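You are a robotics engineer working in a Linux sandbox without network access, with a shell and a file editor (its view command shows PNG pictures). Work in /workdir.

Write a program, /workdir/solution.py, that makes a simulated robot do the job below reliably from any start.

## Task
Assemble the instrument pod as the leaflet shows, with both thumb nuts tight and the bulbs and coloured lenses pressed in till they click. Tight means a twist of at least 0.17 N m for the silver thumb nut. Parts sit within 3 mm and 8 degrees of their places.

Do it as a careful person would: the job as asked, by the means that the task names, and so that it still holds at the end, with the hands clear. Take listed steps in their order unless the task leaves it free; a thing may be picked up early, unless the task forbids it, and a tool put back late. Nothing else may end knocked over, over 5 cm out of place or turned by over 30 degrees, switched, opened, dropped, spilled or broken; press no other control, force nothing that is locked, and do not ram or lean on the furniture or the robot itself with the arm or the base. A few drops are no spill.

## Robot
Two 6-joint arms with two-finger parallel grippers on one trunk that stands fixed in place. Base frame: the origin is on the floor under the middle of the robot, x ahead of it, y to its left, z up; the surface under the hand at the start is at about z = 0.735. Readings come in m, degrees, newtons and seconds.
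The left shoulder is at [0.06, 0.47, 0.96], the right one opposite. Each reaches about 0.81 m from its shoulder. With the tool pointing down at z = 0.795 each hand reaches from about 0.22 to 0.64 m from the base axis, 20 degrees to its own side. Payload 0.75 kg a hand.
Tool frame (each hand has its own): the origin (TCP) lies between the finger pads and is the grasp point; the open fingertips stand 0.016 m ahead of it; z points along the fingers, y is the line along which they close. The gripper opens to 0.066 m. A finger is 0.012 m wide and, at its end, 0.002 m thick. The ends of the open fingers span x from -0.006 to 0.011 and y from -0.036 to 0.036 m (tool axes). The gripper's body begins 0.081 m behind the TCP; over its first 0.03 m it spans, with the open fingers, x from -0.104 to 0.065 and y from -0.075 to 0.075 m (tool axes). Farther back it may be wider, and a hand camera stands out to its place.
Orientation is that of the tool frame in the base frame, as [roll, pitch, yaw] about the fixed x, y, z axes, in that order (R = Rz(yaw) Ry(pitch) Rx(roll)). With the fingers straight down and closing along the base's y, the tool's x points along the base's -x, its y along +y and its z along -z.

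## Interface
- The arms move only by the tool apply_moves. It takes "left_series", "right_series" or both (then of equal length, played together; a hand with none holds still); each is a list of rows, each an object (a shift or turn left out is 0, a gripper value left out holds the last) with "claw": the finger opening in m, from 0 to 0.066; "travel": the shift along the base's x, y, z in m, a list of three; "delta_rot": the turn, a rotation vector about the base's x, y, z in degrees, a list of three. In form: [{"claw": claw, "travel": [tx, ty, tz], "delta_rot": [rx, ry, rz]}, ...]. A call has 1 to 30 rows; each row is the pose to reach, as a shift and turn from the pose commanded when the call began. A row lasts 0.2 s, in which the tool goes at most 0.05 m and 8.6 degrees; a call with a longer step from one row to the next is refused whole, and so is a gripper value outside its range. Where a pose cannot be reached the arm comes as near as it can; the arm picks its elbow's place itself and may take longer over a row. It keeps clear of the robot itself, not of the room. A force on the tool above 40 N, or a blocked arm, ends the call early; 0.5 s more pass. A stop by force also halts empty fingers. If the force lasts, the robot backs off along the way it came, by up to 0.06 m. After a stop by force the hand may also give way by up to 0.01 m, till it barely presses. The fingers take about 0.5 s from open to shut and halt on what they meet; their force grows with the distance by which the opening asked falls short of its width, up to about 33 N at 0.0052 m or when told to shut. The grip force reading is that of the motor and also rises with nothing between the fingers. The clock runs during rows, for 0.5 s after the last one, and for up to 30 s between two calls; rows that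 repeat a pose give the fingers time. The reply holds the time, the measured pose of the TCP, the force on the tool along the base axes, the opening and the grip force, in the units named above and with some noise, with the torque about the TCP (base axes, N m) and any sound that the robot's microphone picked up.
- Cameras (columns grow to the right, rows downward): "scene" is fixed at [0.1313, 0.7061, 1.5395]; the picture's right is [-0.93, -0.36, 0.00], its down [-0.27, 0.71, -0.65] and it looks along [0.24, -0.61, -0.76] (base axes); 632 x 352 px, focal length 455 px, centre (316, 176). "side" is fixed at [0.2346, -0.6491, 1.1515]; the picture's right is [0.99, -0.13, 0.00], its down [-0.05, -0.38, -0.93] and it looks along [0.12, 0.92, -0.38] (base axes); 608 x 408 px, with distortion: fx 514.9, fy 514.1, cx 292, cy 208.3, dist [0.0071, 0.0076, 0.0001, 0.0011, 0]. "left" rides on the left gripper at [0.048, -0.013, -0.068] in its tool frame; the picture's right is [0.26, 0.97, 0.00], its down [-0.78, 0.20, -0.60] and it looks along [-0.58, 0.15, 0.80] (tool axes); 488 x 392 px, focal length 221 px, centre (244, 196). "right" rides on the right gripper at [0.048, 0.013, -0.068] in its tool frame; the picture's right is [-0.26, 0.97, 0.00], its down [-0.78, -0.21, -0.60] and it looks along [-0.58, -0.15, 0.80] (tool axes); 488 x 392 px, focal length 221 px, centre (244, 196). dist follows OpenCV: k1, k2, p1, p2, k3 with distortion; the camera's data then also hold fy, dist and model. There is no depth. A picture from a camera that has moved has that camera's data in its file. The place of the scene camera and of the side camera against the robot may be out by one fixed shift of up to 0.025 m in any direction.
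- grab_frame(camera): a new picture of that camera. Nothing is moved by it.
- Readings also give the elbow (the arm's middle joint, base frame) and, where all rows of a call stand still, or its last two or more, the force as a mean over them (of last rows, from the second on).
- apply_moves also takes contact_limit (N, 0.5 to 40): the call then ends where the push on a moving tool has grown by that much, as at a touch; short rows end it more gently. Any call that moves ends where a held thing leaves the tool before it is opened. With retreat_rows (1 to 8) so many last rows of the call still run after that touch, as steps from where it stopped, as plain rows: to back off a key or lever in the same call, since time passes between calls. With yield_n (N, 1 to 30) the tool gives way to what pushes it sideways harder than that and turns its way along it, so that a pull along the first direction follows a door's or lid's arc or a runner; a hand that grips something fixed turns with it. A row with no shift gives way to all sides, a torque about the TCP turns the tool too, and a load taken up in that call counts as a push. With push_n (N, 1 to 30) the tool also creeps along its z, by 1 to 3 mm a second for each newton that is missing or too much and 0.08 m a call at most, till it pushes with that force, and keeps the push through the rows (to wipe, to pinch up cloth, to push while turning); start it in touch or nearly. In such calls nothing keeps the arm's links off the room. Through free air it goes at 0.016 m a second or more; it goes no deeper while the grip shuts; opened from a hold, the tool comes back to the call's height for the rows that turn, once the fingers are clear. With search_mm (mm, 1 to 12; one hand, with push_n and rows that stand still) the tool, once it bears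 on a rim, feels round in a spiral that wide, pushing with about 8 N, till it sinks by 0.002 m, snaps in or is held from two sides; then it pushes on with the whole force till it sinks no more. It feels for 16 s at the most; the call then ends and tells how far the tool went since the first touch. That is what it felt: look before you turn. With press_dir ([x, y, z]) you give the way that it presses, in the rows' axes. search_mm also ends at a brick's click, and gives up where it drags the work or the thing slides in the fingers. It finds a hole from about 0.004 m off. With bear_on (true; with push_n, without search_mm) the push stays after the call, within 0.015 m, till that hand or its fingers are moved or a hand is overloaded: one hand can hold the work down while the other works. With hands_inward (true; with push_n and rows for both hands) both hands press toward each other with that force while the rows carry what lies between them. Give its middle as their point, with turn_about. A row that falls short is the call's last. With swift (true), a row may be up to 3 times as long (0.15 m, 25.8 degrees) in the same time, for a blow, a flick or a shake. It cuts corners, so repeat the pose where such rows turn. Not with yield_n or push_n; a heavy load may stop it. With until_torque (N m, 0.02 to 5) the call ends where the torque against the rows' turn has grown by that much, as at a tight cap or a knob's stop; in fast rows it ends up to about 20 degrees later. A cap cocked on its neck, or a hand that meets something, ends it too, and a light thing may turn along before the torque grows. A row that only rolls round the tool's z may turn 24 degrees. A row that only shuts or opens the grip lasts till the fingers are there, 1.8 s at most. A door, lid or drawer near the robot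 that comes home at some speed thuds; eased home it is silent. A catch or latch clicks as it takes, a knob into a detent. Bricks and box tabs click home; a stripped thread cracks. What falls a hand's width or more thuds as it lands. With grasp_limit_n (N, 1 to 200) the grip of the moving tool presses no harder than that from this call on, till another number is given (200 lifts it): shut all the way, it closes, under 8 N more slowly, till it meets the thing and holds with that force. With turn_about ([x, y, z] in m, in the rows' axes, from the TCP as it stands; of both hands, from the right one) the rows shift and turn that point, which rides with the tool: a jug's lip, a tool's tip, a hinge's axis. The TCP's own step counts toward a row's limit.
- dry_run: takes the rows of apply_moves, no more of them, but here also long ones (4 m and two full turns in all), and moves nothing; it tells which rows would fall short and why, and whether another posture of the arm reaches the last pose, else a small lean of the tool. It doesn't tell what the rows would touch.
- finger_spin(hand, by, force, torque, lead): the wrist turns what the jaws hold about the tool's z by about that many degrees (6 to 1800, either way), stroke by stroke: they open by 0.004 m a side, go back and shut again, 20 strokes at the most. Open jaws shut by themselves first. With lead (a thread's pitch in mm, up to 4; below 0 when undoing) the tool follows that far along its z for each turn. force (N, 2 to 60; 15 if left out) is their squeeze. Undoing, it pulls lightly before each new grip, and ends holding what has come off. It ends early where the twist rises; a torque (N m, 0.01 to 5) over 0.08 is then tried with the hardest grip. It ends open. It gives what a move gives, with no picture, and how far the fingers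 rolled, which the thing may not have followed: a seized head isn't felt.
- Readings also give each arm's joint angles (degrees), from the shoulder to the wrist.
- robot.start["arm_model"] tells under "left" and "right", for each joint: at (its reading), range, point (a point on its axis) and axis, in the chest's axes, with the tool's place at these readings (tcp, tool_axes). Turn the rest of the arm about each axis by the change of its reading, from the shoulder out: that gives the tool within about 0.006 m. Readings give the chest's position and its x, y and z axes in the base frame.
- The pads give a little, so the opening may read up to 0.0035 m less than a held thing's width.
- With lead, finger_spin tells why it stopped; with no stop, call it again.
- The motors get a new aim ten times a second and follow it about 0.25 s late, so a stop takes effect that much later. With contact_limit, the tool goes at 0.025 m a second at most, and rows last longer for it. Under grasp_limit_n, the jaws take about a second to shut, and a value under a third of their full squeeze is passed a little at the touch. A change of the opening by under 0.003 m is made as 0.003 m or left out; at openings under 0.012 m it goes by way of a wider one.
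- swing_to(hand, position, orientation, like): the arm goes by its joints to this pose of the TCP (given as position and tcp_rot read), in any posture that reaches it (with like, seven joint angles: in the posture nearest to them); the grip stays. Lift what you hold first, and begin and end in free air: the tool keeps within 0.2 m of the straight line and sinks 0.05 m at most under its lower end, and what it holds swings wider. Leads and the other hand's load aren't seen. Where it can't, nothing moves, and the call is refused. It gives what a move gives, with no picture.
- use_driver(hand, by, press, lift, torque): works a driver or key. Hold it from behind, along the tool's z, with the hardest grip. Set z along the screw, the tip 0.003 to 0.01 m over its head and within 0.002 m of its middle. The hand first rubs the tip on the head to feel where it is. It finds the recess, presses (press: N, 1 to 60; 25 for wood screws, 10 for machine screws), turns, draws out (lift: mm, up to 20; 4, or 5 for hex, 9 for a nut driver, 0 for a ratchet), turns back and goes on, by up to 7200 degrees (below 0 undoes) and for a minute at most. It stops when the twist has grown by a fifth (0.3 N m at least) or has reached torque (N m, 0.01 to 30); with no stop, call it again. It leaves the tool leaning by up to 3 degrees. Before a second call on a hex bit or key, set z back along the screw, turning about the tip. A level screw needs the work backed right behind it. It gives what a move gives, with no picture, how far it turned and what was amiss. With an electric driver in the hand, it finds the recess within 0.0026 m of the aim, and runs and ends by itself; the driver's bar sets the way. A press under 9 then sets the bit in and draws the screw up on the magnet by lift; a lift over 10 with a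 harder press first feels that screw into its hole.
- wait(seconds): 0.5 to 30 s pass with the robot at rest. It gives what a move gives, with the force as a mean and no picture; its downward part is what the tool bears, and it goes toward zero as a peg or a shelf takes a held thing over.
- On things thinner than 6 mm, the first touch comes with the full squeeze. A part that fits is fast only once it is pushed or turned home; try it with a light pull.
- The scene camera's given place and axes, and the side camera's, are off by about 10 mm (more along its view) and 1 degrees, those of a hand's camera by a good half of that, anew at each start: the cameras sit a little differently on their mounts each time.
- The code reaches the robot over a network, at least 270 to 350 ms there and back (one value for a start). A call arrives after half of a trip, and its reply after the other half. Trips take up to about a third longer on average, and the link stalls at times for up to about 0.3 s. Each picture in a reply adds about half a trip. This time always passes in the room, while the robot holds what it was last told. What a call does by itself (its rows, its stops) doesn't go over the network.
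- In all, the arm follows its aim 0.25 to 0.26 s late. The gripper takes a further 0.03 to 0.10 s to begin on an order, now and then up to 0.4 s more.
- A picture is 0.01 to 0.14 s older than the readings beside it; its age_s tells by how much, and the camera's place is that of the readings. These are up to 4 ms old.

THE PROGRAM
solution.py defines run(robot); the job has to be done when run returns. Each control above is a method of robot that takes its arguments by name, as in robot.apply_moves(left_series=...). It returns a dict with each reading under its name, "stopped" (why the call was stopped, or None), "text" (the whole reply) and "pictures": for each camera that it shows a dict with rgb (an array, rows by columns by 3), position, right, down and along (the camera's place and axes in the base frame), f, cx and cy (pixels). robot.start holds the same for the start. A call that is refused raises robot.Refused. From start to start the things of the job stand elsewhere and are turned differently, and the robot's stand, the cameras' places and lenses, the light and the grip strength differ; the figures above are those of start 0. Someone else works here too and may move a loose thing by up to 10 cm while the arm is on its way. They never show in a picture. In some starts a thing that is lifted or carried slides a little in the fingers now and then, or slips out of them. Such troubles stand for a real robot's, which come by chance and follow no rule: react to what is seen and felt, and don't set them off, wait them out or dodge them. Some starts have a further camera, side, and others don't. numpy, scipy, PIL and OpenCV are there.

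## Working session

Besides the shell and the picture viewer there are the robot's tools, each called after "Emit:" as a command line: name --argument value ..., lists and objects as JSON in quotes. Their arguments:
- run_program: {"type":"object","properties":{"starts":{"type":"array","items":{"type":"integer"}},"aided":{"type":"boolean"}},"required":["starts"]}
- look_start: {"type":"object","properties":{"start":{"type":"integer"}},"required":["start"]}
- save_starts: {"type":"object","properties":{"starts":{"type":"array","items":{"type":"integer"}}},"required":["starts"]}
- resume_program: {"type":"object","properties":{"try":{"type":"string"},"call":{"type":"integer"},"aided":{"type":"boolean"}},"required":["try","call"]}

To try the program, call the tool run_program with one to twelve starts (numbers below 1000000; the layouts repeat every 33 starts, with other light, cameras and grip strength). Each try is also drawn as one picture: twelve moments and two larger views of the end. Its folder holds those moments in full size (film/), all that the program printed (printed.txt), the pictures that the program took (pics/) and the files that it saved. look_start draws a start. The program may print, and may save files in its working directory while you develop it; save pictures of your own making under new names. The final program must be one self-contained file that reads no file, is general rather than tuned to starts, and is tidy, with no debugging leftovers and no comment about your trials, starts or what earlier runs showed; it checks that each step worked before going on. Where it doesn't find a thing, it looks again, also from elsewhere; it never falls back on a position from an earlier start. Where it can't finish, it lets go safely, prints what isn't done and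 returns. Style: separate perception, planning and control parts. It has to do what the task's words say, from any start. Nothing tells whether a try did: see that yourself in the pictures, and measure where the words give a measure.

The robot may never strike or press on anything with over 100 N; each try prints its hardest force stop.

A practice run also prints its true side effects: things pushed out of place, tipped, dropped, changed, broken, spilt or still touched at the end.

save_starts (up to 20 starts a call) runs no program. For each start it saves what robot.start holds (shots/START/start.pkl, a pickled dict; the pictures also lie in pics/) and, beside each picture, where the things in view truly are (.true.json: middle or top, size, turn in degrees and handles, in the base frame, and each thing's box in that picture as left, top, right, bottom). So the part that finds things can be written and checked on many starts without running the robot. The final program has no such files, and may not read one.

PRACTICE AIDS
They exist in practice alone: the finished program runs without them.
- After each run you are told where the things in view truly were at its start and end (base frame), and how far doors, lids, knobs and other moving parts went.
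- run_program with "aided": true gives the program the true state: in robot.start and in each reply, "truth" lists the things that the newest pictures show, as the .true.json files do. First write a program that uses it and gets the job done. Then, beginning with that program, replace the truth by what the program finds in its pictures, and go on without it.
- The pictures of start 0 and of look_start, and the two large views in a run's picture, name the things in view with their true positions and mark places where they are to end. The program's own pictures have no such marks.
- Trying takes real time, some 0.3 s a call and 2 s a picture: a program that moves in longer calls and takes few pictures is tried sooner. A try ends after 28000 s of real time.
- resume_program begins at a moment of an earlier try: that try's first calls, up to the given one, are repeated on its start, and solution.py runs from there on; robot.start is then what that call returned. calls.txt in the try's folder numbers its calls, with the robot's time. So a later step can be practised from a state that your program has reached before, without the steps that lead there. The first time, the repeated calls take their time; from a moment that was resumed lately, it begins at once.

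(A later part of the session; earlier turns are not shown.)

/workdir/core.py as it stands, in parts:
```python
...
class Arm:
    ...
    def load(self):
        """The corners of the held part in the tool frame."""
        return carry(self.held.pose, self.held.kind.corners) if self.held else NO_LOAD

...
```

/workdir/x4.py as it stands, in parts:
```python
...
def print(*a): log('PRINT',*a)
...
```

View /workdir/runs/024_start124/film.png

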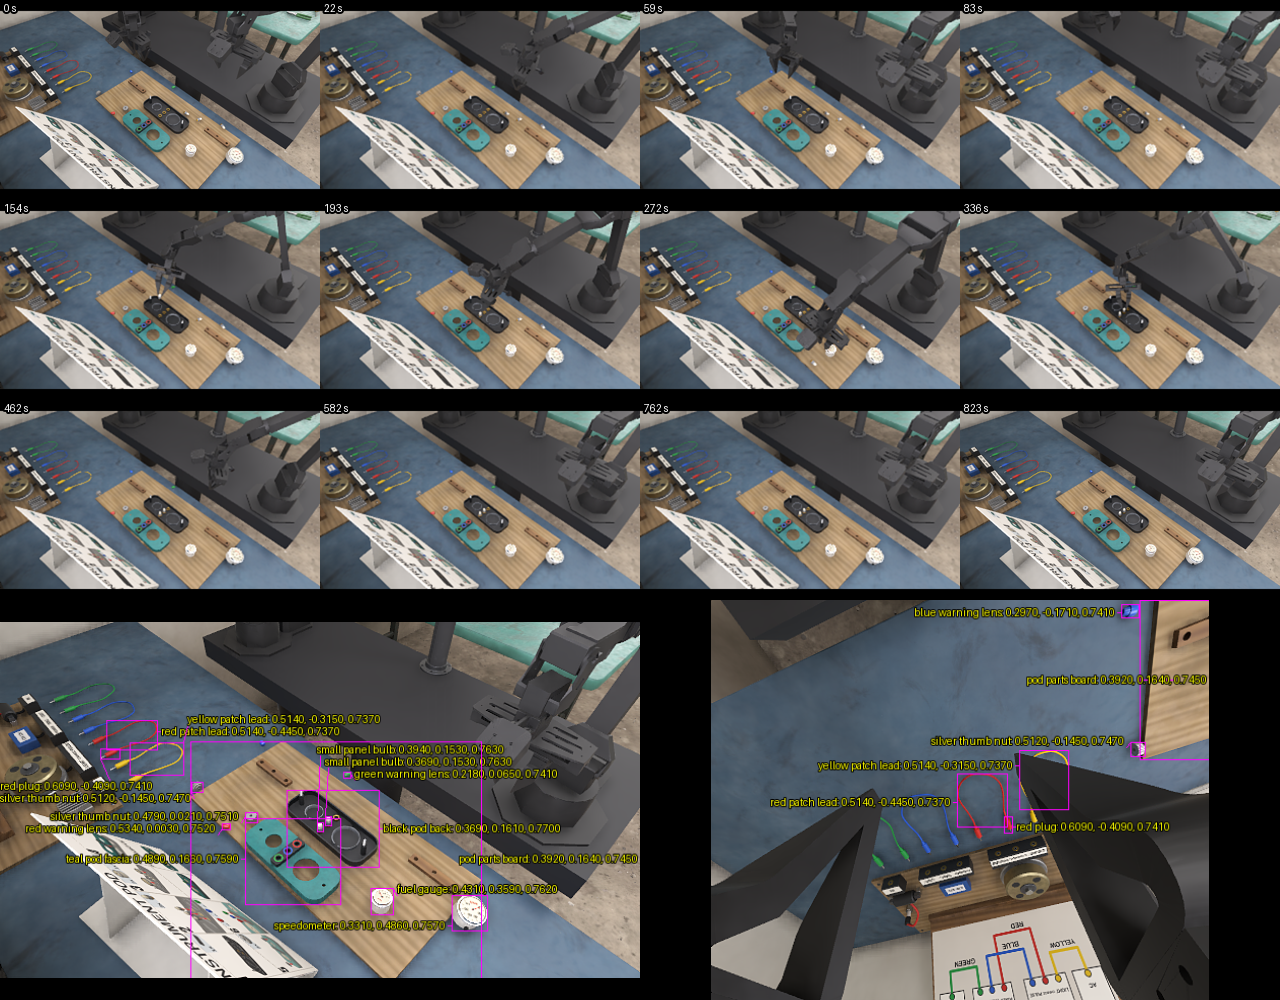

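```bash
cd /workdir && ls && cmp solution.py final_024.py && echo same && wc -l solution.py src/*.py
```

```text
D.pkl
D2.pkl
M.pkl
M2.pkl
RUNS.pkl
S.pkl
__pycache__
a.py
an1.py
an2.py
an3.py
an4.py
an5.py
b.py
ba.py
ba2.py
build.py
core.py
devkit.py
dv.py
ed.py
final_024.py
fing.py
fing2.py
lib0.py
lint.py
m1.py
m10.py
m11.py
m12.py
m13.py
m14.py
m15.py
m16.py
m17.py
m2.py
m3.py
m4.py
m5.py
m5a.txt
m5b.txt
m5c.txt
m5d.txt
m6.py
m7.py
m8.py
m9.py
mon.sh
mont.py
pics
runs
shots
solution.py
src
src_017
src_020
src_021
src_022
src_023
src_024
start0
sv.py
t1.py
t2.py
truth.py
v
vis0.py
x1.py
x2.py
x3.py
x4.py
x5.py
x6.py
x7.py
x8.py
same
  2670 solution.py
   192 src/a_geometry.py
   172 src/b_edges.py
   106 src/c_shapes.py
   262 src/d_calibration.py
   531 src/e_parts.py
   532 src/f_planning.py
   343 src/g_control.py
   532 src/h_task.py
  5340 total
```

```bash
cd /workdir && cat src/h_task.py
```

```text
# ======================================================================================
# The job: getting to know the arms and the table
# ======================================================================================

FIRST_LOOKS = ((-0.12, 0.16, 0.33, 0, -10), (0.03, 0.16, 0.33, 0, 0), (0.16, 0.16, 0.33, 0, 15))
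SURVEY = ((0.15, 0.27, 0.25, 0, 20), (0.03, 0.15, 0.22, -60, 20), (-0.04, 0.3, 0.22, -95, 0), (0, 0.08, 0.2, -150, -40),
          (-0.1, 0.02, 0.25, -20, 10), (-0.08, 0.22, 0.22, 0, 20), (0.12, 0.1, 0.24, 0, 35), (0.03, 0.15, 0.22, 60, 20),
          (0.06, 0.33, 0.22, 95, 0), (0, 0.08, 0.2, 150, -40))
INSPECTION = ((((0, 0), (55, 20)), 2, 0.72), (((-55, 20),), 2, 0.62), (((110, 20), (-110, 20)), 1, 0.5))
STOCK = {FASCIA: 1, GAUGES[0]: 1, GAUGES[1]: 1, BULB: 3, NUT: 2, **{kind: 1 for kind in LENSES.values()}}


def tour(arm, looks, swerve=0):
    """Pictures of the arm's half of the table, each with the joint readings."""
    for x, y, distance, yaw, tilt in looks:
        view = arm.look_at([x, y * SIDE[arm.hand], 0], distance, yaw + swerve, tilt)
        if view:
            yield view, arm.q


def calibrate(arm, swerve):
    """Learns the arm's and its camera's errors from pictures of the board, and returns those pictures."""
    calibration = arm.calibration = Calibration(arm.hand, arm.calibration.nominal_mount, arm.calibration.rough_base)
    shots = list(tour(arm, FIRST_LOOKS, swerve))

    def posed():
        return [View(v.rgb, v.focal, v.centre, calibration.tool(q) @ calibration.mount(), v.hidden) for v, q in shots]

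    def learn(k, pod, doubt=MM):
        reaches = (20, 14, 10, 7, 5, 3, 2, 2) if len(calibration.sightings) < 7 else (7, 5, 3, 2, 2)
        fit, pod = fit_camera(posed()[k], pod, doubt, reaches)
        if fit.share > 0.6:
            calibration.add(shots[k][1], fit)
        return pod

    first = shots[0][0]
    fingers = View(np.max([v.rgb for v, _ in shots], 0), first.focal, first.centre, calibration.mount())
    mount = fit_mount(fingers, arm.opening)
    calibration.add(None, mount)
    board = find_board(posed())
    if mount.share < 0.7 or board is None:
        raise Failed(f"the {arm.hand} camera did not make out the fingers and the board")
    calibration.rough_base = inv(board) @ calibration.rough_base
    pod = rough_pod(posed(), False)
    if np.linalg.norm(pod[:3, 3]) < 0.012 and abs(yaw_of(pod)) < 7 * DEG:
        pod = learn(0, np.eye(4))
    else:
        pod = learn(0, pod, 5 * MM)
    if len(calibration.sightings) < 2:
        raise Failed(f"the {arm.hand} camera's picture did not match the board")
    for k in range(1, len(shots)):
        learn(k, pod)
    for shot in tour(arm, SURVEY, swerve):
        shots.append(shot)
        learn(-1, pod)
    if (np.linalg.norm(calibration.errors(calibration.x), axis=1) < 8).sum() < 9:
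        raise Failed(f"the {arm.hand} arm could not be calibrated")
    if arm.look_at(carry(calibration.base(), (STAND_FRONT - 0.01, 0.15 * SIDE[arm.hand], STAND_TOP)), 0.2):
        calibration.stand_front = find_stand(arm.look(), calibration.base())
    views = posed()
    gain = (WOOD / wood_colour(views)).astype(np.float32)
    arm.white_balance = arm.white_balance * gain
    return [View(v.rgb * gain, v.focal, v.centre, v.pose, v.hidden) for v in views]


def persist(tries, action):
    """Calls action(attempt) until it works."""
    for attempt in range(tries):
        try:
            return action(attempt)
        except Failed as trouble:
            if attempt == tries - 1:
                raise
            print(f"Trying again: {trouble}")


class Bench:
    """Both arms and the scene: finds parts, picks them up and sets them down."""

    def __init__(self, robot):
        self.link = Link(robot)
        self.arms = [Arm(self.link, hand) for hand in SIDE]
        self.scene = Scene()
        self.misses = [[] for _ in SIDE]

    def use(self, arm):
        """Gets the other arm out of the way."""
        for other in self.arms:
            if other is not arm:
                other.park()
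        return arm

    def nearest(self, point):
        return min(self.arms, key=lambda arm: np.linalg.norm(arm.calibration.shoulder() - point))

    def survey(self):
        views = []
        for arm in self.arms:
            views += persist(4, lambda attempt: calibrate(self.use(arm), (0, 20, -20, 35)[attempt]))
        if not self.scene.see_pod(best_views(views, 0 * Z, 4)):
            self.find_pod(self.nearest(0 * Z))
        self.scene.take_stock(views, STOCK)

    def search(self, kind, around=None):
        """Looks for a missing part: first around a place, then over the whole table, and from other sides."""
        rounds = [[(self.nearest(around), around, yaw, 10) for yaw in (0, 60, -60)]] if around is not None else []
        for yaw, tilt in ((0, 10), (50, 20)):
            rounds.append([(arm, (x, y * SIDE[arm.hand], 0), yaw, tilt) for arm in self.arms
                           for x, y in ((-0.1, 0.07), (0.02, 0.05), (0.15, 0.1), (0.15, 0.3), (-0.08, 0.3))])
        for looks in rounds:
            views = [self.use(arm).look_at(target, 0.25, yaw, tilt) for arm, target, yaw, tilt in looks]
            views = [v for v in views if v]
            for inside_pod in (False, True) if views else ():
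                self.scene.take_stock(views, {kind: STOCK[kind]}, inside_pod)
                if sum(p.kind is kind for p in self.scene.parts) == STOCK[kind]:
                    return

    def find_pod(self, arm):
        """Looks for the pod from above when it is not where it was."""
        views = []
        for yaw, tilt in ((0, 10), (50, 20), (-50, 20)):
            views += filter(None, [self.use(arm).look_at(self.scene.pod[:3, 3], 0.27, yaw, tilt)])
            if views and self.scene.see_pod(views, self.scene.guess_pod(views)):
                return
        raise Failed("the pod was not found")

    def watch_pod(self, arm):
        """Updates the held part's pose and, as far as the hand's camera sees it past that part, the pod's."""
        view = arm.look()
        self.check_hold(arm, view)
        if arm.held.kind is FASCIA:
            if not self.scene.dials_in_place(view):
                raise Failed("the pod has moved")
        elif not self.scene.glimpse_pod(view):
            arm.rise()
            self.find_pod(arm)

    def sight_pod(self, arm, tool):
        """Measures the pod from where the hand will be when it holds the fascia, which hides the pod."""
        arm.hover(tool)
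        if not self.scene.see_pod([arm.look()]):
            self.find_pod(arm)
            raise Failed("the pod has moved")

    def lose(self, part):
        """Forgets where a part was and looks for it."""
        self.scene.parts.remove(part)
        self.search(part.kind, part.middle * (1, 1, 0))

    def inspect(self, arm, part):
        """Takes a close look at a loose part from two sides or more and updates its pose. Returns the pictures."""
        kind, views, floor = part.kind, [], self.scene.floor_for(part)
        distance = 0.15 + 1.2 * min(kind.radius, 0.06)
        for looks, least_views, enough in INSPECTION:
            views += filter(None, [self.use(arm).look_at(part.middle, distance, *look) for look in looks])
            if len(views) < least_views:
                continue
            best = find_again(views, part, floor)
            if best.score > enough:
                part.pose, part.steady = best.pose, best.steady
                return views
            if best.score < 0.15:
                break
        self.lose(part)
        raise Failed(f"the {kind.name} was not where it had been")

    def plan(self, part, seat, bias=(0, 0), held=None):
        return plan_transfer([arm.calibration for arm in self.arms], part, self.scene.pod @ seat,
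                             obstacles_for(self.scene, part), self.misses, bias, held)

    @contextmanager
    def trying(self, transfer, tool):
        """Notes the tool's pose as one to avoid if what is done there fails."""
        self.misses[transfer.hand].append(tool)
        yield
        self.misses[transfer.hand].pop()

    def prepare(self, part, seat):
        """Has the part inspected by the arm that is to pick it up. Returns the plan and the pictures."""
        try:
            hand = self.plan(part, seat).hand
        except Failed:
            hand = self.arms.index(self.nearest(part.middle))
        for loyalty in (0.7, 10):
            views = self.inspect(self.arms[hand], part)
            transfer = self.plan(part, seat, loyalty * (np.arange(2) != hand))
            if transfer.hand == hand:
                return transfer, views
            hand = transfer.hand
        raise Failed(f"neither hand can take the {part.kind.name}")

    def pick(self, part, transfer, views):
        arm, kind, grip = self.arms[transfer.hand], part.kind, transfer.grip
        arm.hover(transfer.start @ grip.approach)
        arm.line(shift((0.012 + 0.5 * kind.height) * Z) @ transfer.start @ grip.approach)
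        view = arm.look()
        if kind.fit([view], transfer.start, resting_prior(part.steady), (6, 4, 3, 2, 2)).share < 0.4:
            raise Failed(f"the {kind.name} has moved")
        part.pose = kind.fit([*views, view], transfer.start, resting_prior(part.steady)).pose
        arm.settle(part.pose @ grip.approach, 1.3 * MM, 0.005)
        arm.grip(0)
        if not arm.grips(grip.width):
            arm.grip(transfer.opening)
            raise Failed(f"the fingers did not shut on the {kind.name} as they should")
        pose = inv(arm.pose) @ part.pose @ grip.approach @ inv(grip.tool)
        arm.held = Part(kind, shift((inv(grip.tool) - pose)[1, 3] * Y) @ pose)
        arm.grasp = Grasp(arm.pose, transfer.opening, grip.width, arm.held.pose)
        arm.rise()
        self.check_hold(arm, arm.look())

    def check_hold(self, arm, view):
        """Makes sure that the part is between the fingers, and updates its pose there."""
        if not arm.holds():
            raise Failed(f"the {arm.held.kind.name} is no longer held")
        arm.held.pose = see_held(view, arm.calibration.mount(), arm.held, arm.grasp.pose, arm.opening).pose

    def let_go(self, arm, part, opening):
        part.pose = arm.pose @ arm.held.pose
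        arm.grip(opening)
        arm.held = None
        arm.rise()

    def set_down(self, arm, part, transfer):
        arm.hover(transfer.goal @ inv(arm.held.pose))
        self.check_hold(arm, arm.look())
        pose = transfer.goal @ inv(arm.held.pose)
        arm.line(shift(0.008 * Z) @ pose)
        arm.line(shift(-1.5 * MM * Z) @ pose, 0.003)
        self.let_go(arm, part, transfer.release)
        part.pose, part.steady = transfer.goal, True

    def bring(self, part, seat):
        """Brings a part over its seat, by way of the board if need be. Returns the arm that holds it and the plan."""
        for _ in range(5):
            transfer, views = self.prepare(part, seat)
            arm, planned = self.arms[transfer.hand], self.scene.pod
            arm.grip(transfer.opening)
            if transfer.final and part.kind is FASCIA:
                self.sight_pod(arm, transfer.goal @ transfer.grip.tool)
            with self.trying(transfer, transfer.start @ transfer.grip.approach):
                self.pick(part, transfer, views)
            for _ in range(3):
                if not transfer.final:
                    break
                with self.trying(transfer, transfer.goal @ transfer.grip.tool):
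                    arm.hover(transfer.goal @ inv(arm.held.pose))
                self.watch_pod(arm)
                if np.linalg.norm(gap(planned, self.scene.pod) * (1, 1, 1, 0.1, 0.1, 0.1)) < 0.008:
                    transfer.goal = inv(planned) @ transfer.goal
                    return arm, transfer
                bias = np.where(np.arange(2) == transfer.hand, 0, np.inf)
                transfer, planned = self.plan(part, seat, bias, transfer.grip), self.scene.pod
            if transfer.final:
                break
            with self.trying(transfer, transfer.goal @ transfer.grip.tool):
                self.set_down(arm, part, transfer)
        raise Failed(f"the {part.kind.name} could not be brought to the pod")

    def put_back(self, arm, part):
        """Sets the held part down where it was taken."""
        arm.rise()
        arm.hover(arm.grasp.tool)
        arm.line(shift(0.008 * Z) @ arm.grasp.tool)
        arm.line(arm.grasp.tool, 0.003)
        self.let_go(arm, part, arm.grasp.opening)

    def empty_hands(self, part):
        """Leaves both hands empty and in free air. A part that has slipped out is looked for."""
        for arm in self.arms:
            if arm.held:
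                arm.grip(0)
            if arm.holds():
                self.put_back(arm, part)
            elif arm.held:
                part.pose, arm.held = arm.pose @ arm.held.pose, None
                arm.rise()
                arm.grip(MAX_OPENING)
                self.lose(part)
            arm.rise()


# ======================================================================================
# The job: fitting the parts
# ======================================================================================

@dataclass
class Seat:
    """Where a part belongs in the pod's frame, and the heights above that (mm) at which it enters and is in."""
    kind: Kind
    place: tuple
    mouth: float
    inside: float
    clicks: bool = False

    @property
    def pose(self):
        return shift(np.array(self.place) * MM)


THREAD = 5.5
SEATS = [*(Seat(BULB, (x, y, 4.6), 6.5, 4.5, True) for x, y in SOCKETS),
         *(Seat(kind, (0, ring[0], POD_FLOOR), 8.5, 3) for kind, ring in zip(GAUGES, GAUGE_RINGS)),
         Seat(FASCIA, (0, 0, FASCIA_SEAT), 15.5, 2.5),
         *(Seat(NUT, (x, y, COVER + THREAD), STUD_TOP - COVER - THREAD, 4) for x, y in STUDS),
         *(Seat(LENSES[tint], (x, BAR[1], FASCIA_SEAT + BAR_TOP - 7), 7, 5.3, True)
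           for tint, (x, _) in COLLARS.items())]
NUDGES = np.array([(0, 0), (0, 0), (1, 0), (-1, 0), (0, 1), (0, -1), (1, 1), (-1, -1), (1, -1), (-1, 1)]) * 1.5 * MM
KEY_TURNS = np.array([0, 5, -5, 10, -10]) * DEG
BRACE_PUSH = 12


class Assembly(Bench):
    """Fits the parts in the leaflet's order."""

    def height(self, arm, goal):
        """How far (mm) the held part is above its goal."""
        return ((arm.pose @ arm.held.pose)[2, 3] - goal[2, 3]) / MM

    def descend(self, arm, seat, goal, tool):
        """Lowers the held part stage by stage, pushing lightly on what stops it. Returns the height it gets to."""
        stages = np.linspace(seat.mouth - 3, 1.5 * seat.clicks, 1 + int(seat.mouth / 5))
        for stage in stages:
            pose = shift(stage * MM * Z) @ tool
            arm.line(pose, 0.002)
            if stage == stages[-1] or self.height(arm, goal) > stage + 1.5:
                arm.push(pose, 0, 3)
                if self.height(arm, goal) > stage + 1.8:
                    break
        return self.height(arm, goal)

    def enter(self, arm, seat, spun):
        """Lowers the held part into its seat, aiming anew until it goes in. Returns the tool's pose at the seat."""
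        misses = key_misses = 0
        while misses < len(NUDGES) and key_misses < len(KEY_TURNS):
            arm.line(shift((seat.mouth + 10) * MM * Z) @ self.scene.pod @ spun @ inv(arm.held.pose))
            self.watch_pod(arm)
            goal = shift([*NUDGES[misses], 0]) @ self.scene.pod_as_seen @ spun @ turn(2, KEY_TURNS[key_misses])
            tool = goal @ inv(arm.held.pose)
            if np.linalg.norm(gap(arm.pose, tool)[:2]) > 0.012:
                raise Failed("the pod has moved")
            arm.settle(shift((seat.mouth + 3.5) * MM * Z) @ tool, np.array([0.7, 0.7, 1.5]) * MM)
            height = self.descend(arm, seat, goal, tool)
            if height < seat.inside:
                return tool
            if seat.kind in GAUGES and height < 6.5:
                key_misses += 1
            else:
                misses += 1
        raise Failed(f"the {seat.kind.name} would not go into its place")

    def press(self, arm, tool, most):
        """Pushes harder and harder until the part clicks, or gives way without a click."""
        force, start = 3, None
        while force < most and not self.link.clicked and arm.push(tool, force, force + 3):
            force += 3
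            if force == 12:
                start = arm.pose[2, 3]
            if force > 12 and start - arm.pose[2, 3] > 2 * MM:
                break
        arm.ease(force, 4)

    def thumb(self, arm, part):
        """Presses on a bulb or a lens that stands in its hole with the shut fingers."""
        top = carry(self.scene.pod @ part.seat, (part.kind.height + 1.5 * MM) * Z)
        tool = plan_press(arm.calibration, top[None], np.zeros(1), arm.other_arm(), obstacles_for(self.scene, part))[1]
        if tool is None:
            raise Failed(f"the fingers cannot get on top of the {part.kind.name}")
        arm.grip(0)
        tool = self.approach(arm, tool)
        arm.settle(shift(3 * MM * Z) @ tool, 0.8 * MM)
        arm.line(tool, 0.002)
        self.press(arm, tool, 36)
        arm.rise()

    def approach(self, arm, tool):
        """Comes to just over a pose at the pod and looks again. Returns the pose, moved along with the pod."""
        planned = self.scene.pod
        arm.hover(tool)
        seen = self.scene.glimpse_pod(arm.look(), 0.5)
        moved = self.scene.pod @ inv(planned) @ tool
        if not seen or np.linalg.norm(gap(tool, moved)[:3]) > 0.008:
            raise Failed("the pod has moved")
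        arm.line(shift(0.012 * Z) @ moved)
        return moved

    def place(self, arm, part, seat, transfer):
        self.link.clicked = False
        tool = self.enter(arm, seat, transfer.goal)
        if seat.clicks:
            self.press(arm, tool, 27)
        else:
            arm.ease(3, 1)
        self.let_go(arm, part, transfer.release)

    def sits(self, views, part):
        """Whether pictures show the pod with the part in its seat."""
        if not self.scene.see_pod(views):
            return False
        kind, seat = part.kind, self.scene.pod_as_seen @ part.seat
        if kind is FASCIA:
            return abs(seat[2, 3] - FASCIA_SEAT * MM) < 3 * MM and seat[2, 2] > np.cos(2 * DEG)
        if kind is BULB or kind in LENSES.values():
            return any(stands_at(view, kind, seat) for view in views)
        sighting = refine(views, kind, seat, False)
        error = abs(untwist(sighting.pose @ inv(seat), carry(seat, kind.middle)))
        return (sighting.score > 0.4 and error[:3].max() < 3 * MM
                and (kind is NUT or (error[3:5].max() < 5 * DEG and error[5] < 7 * DEG)))

    def seen_in_seat(self, arm, part):
        """Looks at a fitted part from two sides, and from others if that does not show it in its seat."""
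        for yaws in ((-30, 30), (-70, 0, 70)):
            views = [self.use(arm).look_at(part.middle, 0.19, yaw, 15) for yaw in yaws]
            views = [view for view in views if view]
            if views and not self.scene.see_pod(views):
                self.find_pod(arm)
            elif views and self.sits(views, part):
                return True
        return False

    def confirm(self, arm, part, seat):
        """Counts a part as fitted if it is seen in its seat and, where it should, has clicked; else looks for it."""
        part.seat = seat.pose
        for presses_left in (2, 1, 0):
            if not self.seen_in_seat(arm, part):
                break
            if self.link.clicked or not seat.clicks:
                return
            if presses_left:
                try:
                    self.thumb(arm, part)
                except Failed as trouble:
                    print(f"Trying again: {trouble}")
                    arm.rise()
        part.seat = None
        self.lose(part)
        raise Failed(f"the {part.kind.name} is not home in its place")

    def fit(self, seat):
        if not self.scene.loose(seat.kind):
            self.search(seat.kind)
        if not self.scene.loose(seat.kind):
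            raise Failed(f"no {seat.kind.name} was found")
        part = min(self.scene.loose(seat.kind),
                   key=lambda p: np.linalg.norm(p.middle - carry(self.scene.pod, seat.pose[:3, 3])))
        try:
            arm, transfer = self.bring(part, seat.pose)
            with self.trying(transfer, transfer.goal @ transfer.grip.tool):
                self.place(arm, part, seat, transfer)
        except Failed:
            persist(3, lambda _: self.empty_hands(part))
            raise
        self.confirm(arm, part, seat)
        return part

    def turn_home(self, nut, twists):
        """One hand turns a nut down its stud while the other keeps the pod from turning along.

        The list of twists read so far lasts from try to try. The stop at a snug nut ends the other hand's push, too.
        """
        home = np.r_[nut.seat[:2, 3], COVER * MM]
        team = plan_teamwork([arm.calibration for arm in self.arms], self.scene.pod, carry(self.scene.pod, home),
                             obstacles_for(self.scene, nut))
        arm, helper = self.arms[team.hand], self.arms[1 - team.hand]
        self.use(arm).grip(TURNING_OPENING)
        helper.grip(0)
        try:
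            arm.hover(team.poses(arm.calibration, carry(self.scene.pod, home), team.half))
            brace = self.approach(helper, team.brace)
            helper.line(brace, 0.003)
            helper.push(brace, 0, BRACE_PUSH)
            self.approach(arm, team.poses(arm.calibration, carry(self.scene.pod, home), team.half))
            turner = Turner(arm, team, carry(self.scene.pod, home))
            if not twists:
                turner.run_down()
                helper.push(brace, 0, BRACE_PUSH)
            turner.draw_tight(self.scene, twists)
        finally:
            arm.grip(TURNING_OPENING)
            arm.rise()
            helper.rise()
        pilot, nut.seat = nut.seat, shift(home)
        if not self.seen_in_seat(arm, nut):
            nut.seat = pilot
            twists.clear()
            raise Failed("the thumb nut is not down on the fascia")

    def tighten(self, nut):
        twists = []

        def attempt(number):
            if number:
                self.find_pod(self.nearest(nut.middle))
            self.turn_home(nut, twists)

        persist(8, attempt)
        twist = np.sort(twists)[-3]
        if twist < TIGHT:
            raise Failed(f"the fingers slip on the thumb nut at a twist of {twist:.2f} N m")
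        print(f"A thumb nut is tight, with a twist of {twist:.2f} N m read.")

    def build(self, to_do):
        """Works through a list of seats, and takes each off it when it is done."""
        self.survey()
        while to_do:
            self.misses = [[] for _ in SIDE]
            part = persist(7, lambda _: self.fit(to_do[0]))
            if part.kind is NUT:
                self.tighten(part)
            to_do.pop(0)

    def withdraw(self):
        """Lets go of whatever is still held, as low as the hand can safely get, and takes both hands away."""
        for arm in self.arms:
            try:
                if arm.held:
                    self.put_back(arm, Part(arm.held.kind, arm.held.pose))
                arm.rise()
                arm.park()
            except Failed as trouble:
                print(f"The {arm.hand} hand was not taken away: {trouble}")


def run(robot):
    job, to_do = Assembly(robot), list(SEATS)
    try:
        job.build(to_do)
        print("The instrument pod is assembled.")
    except Failed as trouble:
        print(f"Stopped because {trouble}. Not done: {', '.join(seat.kind.name for seat in to_do)}.")
    job.withdraw()
```

```bash
cd /workdir && ls runs/024_start124 runs/024_start124/film && cat runs/024_start124/printed.txt && cat runs/024_start115/printed.txt runs/024_start125/printed.txt && head -5 runs/024_start124/calls.txt && wc -l runs/024_start124/calls.txt && ls shots/25 shots/25/pics && python3 - <<'E'
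import json,glob
for f in sorted(glob.glob('shots/25/pics/*.true.json')):
    d=json.load(open(f))
    print(f)
    print(json.dumps(d)[:3000])
    break
E
```

```text
runs/024_start124:
calls.txt
film
film.png
pics
printed.txt
solution.py

runs/024_start124/film:
00_0s.png
01_22s.png
02_59s.png
03_83s.png
04_154s.png
05_193s.png
06_272s.png
07_336s.png
08_462s.png
09_582s.png
10_762s.png
11_823s.png
Trying again: the right camera's picture did not match the board
Trying again: the bulb was not where it had been
Trying again: no bulb was found
Trying again: no bulb was found
Trying again: no bulb was found
Trying again: no bulb was found
Trying again: no bulb was found
Stopped because no bulb was found. Not done: bulb, speedometer, fuel gauge, fascia, thumb nut, thumb nut, green lens, blue lens, red lens.
Trying again: no way was found to bring the fascia to its place
Trying again: no way was found to bring the fascia to its place
Trying again: no way was found to bring the fascia to its place
Trying again: no way was found to bring the fascia to its place
A thumb nut is tight, with a twist of 0.30 N m read.
A thumb nut is tight, with a twist of 0.31 N m read.
The instrument pod is assembled.
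Trying again: the bulb has moved
Trying again: the fascia would not go into its place
Trying again: no way was found to bring the thumb nut to its place
A thumb nut is tight, with a twist of 0.27 N m read.
A thumb nut is tight, with a twist of 0.26 N m read.
The instrument pod is assembled.
1 2.2 s swing_to
2 3.8 s swing_to
3 4.1 s grab_frame
4 5.6 s swing_to
5 5.9 s grab_frame
554 runs/024_start124/calls.txt
shots/25:
pics
start.pkl

shots/25/pics:
000_left.json
000_left.png
000_left.true.json
000_right.json
000_right.png
000_right.true.json
000_scene.json
000_scene.png
000_scene.true.json
000_side.json
000_side.png
000_side.true.json
shots/25/pics/000_left.true.json
{"time_s": 0.0, "things": [{"name": "black pod back", "centre": [0.372, 0.164, 0.77], "size": [0.224, 0.086, 0.05], "yaw": -89.0, "tilt": 0, "foot_top_z": [0.745, 0.795], "box": [0, 0, 177, 86]}, {"name": "speedometer", "centre": [0.331, 0.486, 0.757], "size": [0.056, 0.06, 0.035], "yaw": -58.0, "tilt": 13, "foot_top_z": [0.732, 0.783], "box": [316, 39, 370, 93]}, {"name": "fuel gauge", "centre": [0.431, 0.359, 0.762], "size": [0.039, 0.042, 0.035], "yaw": 100.0, "tilt": 0, "foot_top_z": [0.745, 0.78], "box": [213, 102, 242, 138]}, {"name": "teal pod fascia", "centre": [0.489, 0.166, 0.759], "size": [0.224, 0.086, 0.029], "yaw": -89.0, "tilt": 0, "foot_top_z": [0.745, 0.774], "box": [0, 74, 172, 163]}, {"name": "small panel bulb", "centre": [0.288, 0.284, 0.751], "size": [0.012, 0.012, 0.027], "yaw": 160.0, "tilt": 90, "foot_top_z": [0.745, 0.757]}, {"name": "small panel bulb", "centre": [0.244, 0.375, 0.751], "size": [0.012, 0.012, 0.027], "yaw": 137.0, "tilt": 90, "foot_top_z": [0.745, 0.757]}, {"name": "small panel bulb", "centre": [0.302, 0.224, 0.751], "size": [0.012, 0.012, 0.027], "yaw": 100.0, "tilt":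 90, "foot_top_z": [0.745, 0.757]}, {"name": "silver thumb nut", "centre": [0.479, 0.021, 0.751], "size": [0.025, 0.025, 0.013], "yaw": -21.0, "tilt": 0, "foot_top_z": [0.745, 0.758]}, {"name": "silver thumb nut", "centre": [0.512, -0.145, 0.747], "size": [0.025, 0.025, 0.013], "yaw": -179.0, "tilt": 90, "foot_top_z": [0.733, 0.762]}, {"name": "green warning lens", "centre": [0.218, 0.065, 0.741], "size": [0.013, 0.013, 0.018], "yaw": -108.0, "tilt": 90, "foot_top_z": [0.733, 0.75]}, {"name": "blue warning lens", "centre": [0.297, -0.171, 0.741], "size": [0.013, 0.013, 0.018], "yaw": -12.0, "tilt": 90, "foot_top_z": [0.733, 0.75]}, {"name": "red warning lens", "centre": [0.534, 0.003, 0.751], "size": [0.013, 0.013, 0.018], "yaw": -44.0, "tilt": 90, "foot_top_z": [0.745, 0.758]}, {"name": "pod parts board", "centre": [0.392, 0.164, 0.745], "size": [0.6, 0.29, 0.02], "yaw": -89.0, "tilt": 0, "foot_top_z": [0.735, 0.755], "box": [0, 0, 347, 186]}, {"name": "pod leaflet", "centre": [0.729, 0.173, 0.868], "size": [0.42, 0.193, 0.265], "yaw": -81.0, "tilt": 0, "foot_top_z": [0.735, 1.0], "box": [0, 197, 213, 392]}, {"name": "orange work shirt", "centre": [0.589, 0.695, 0.781], "corners": [[0.684, 0.652, 0.743], [0.663, 0.751, 0.745], [0.495, 0.812, 0.744], [0.49, 0.591, 0.748]], "top_z": 0.891, "own_corners": [[0.549, 0.735, 0.737], [0.483, 0.66, 0.737], [0.605, 0.635, 0.736], [0.513, 0.801, 0.736]], "lies_open": 0.12, "neck": [0.59, 0.697, 0.737], "box": [346, 180, 454, 301]}]}
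```

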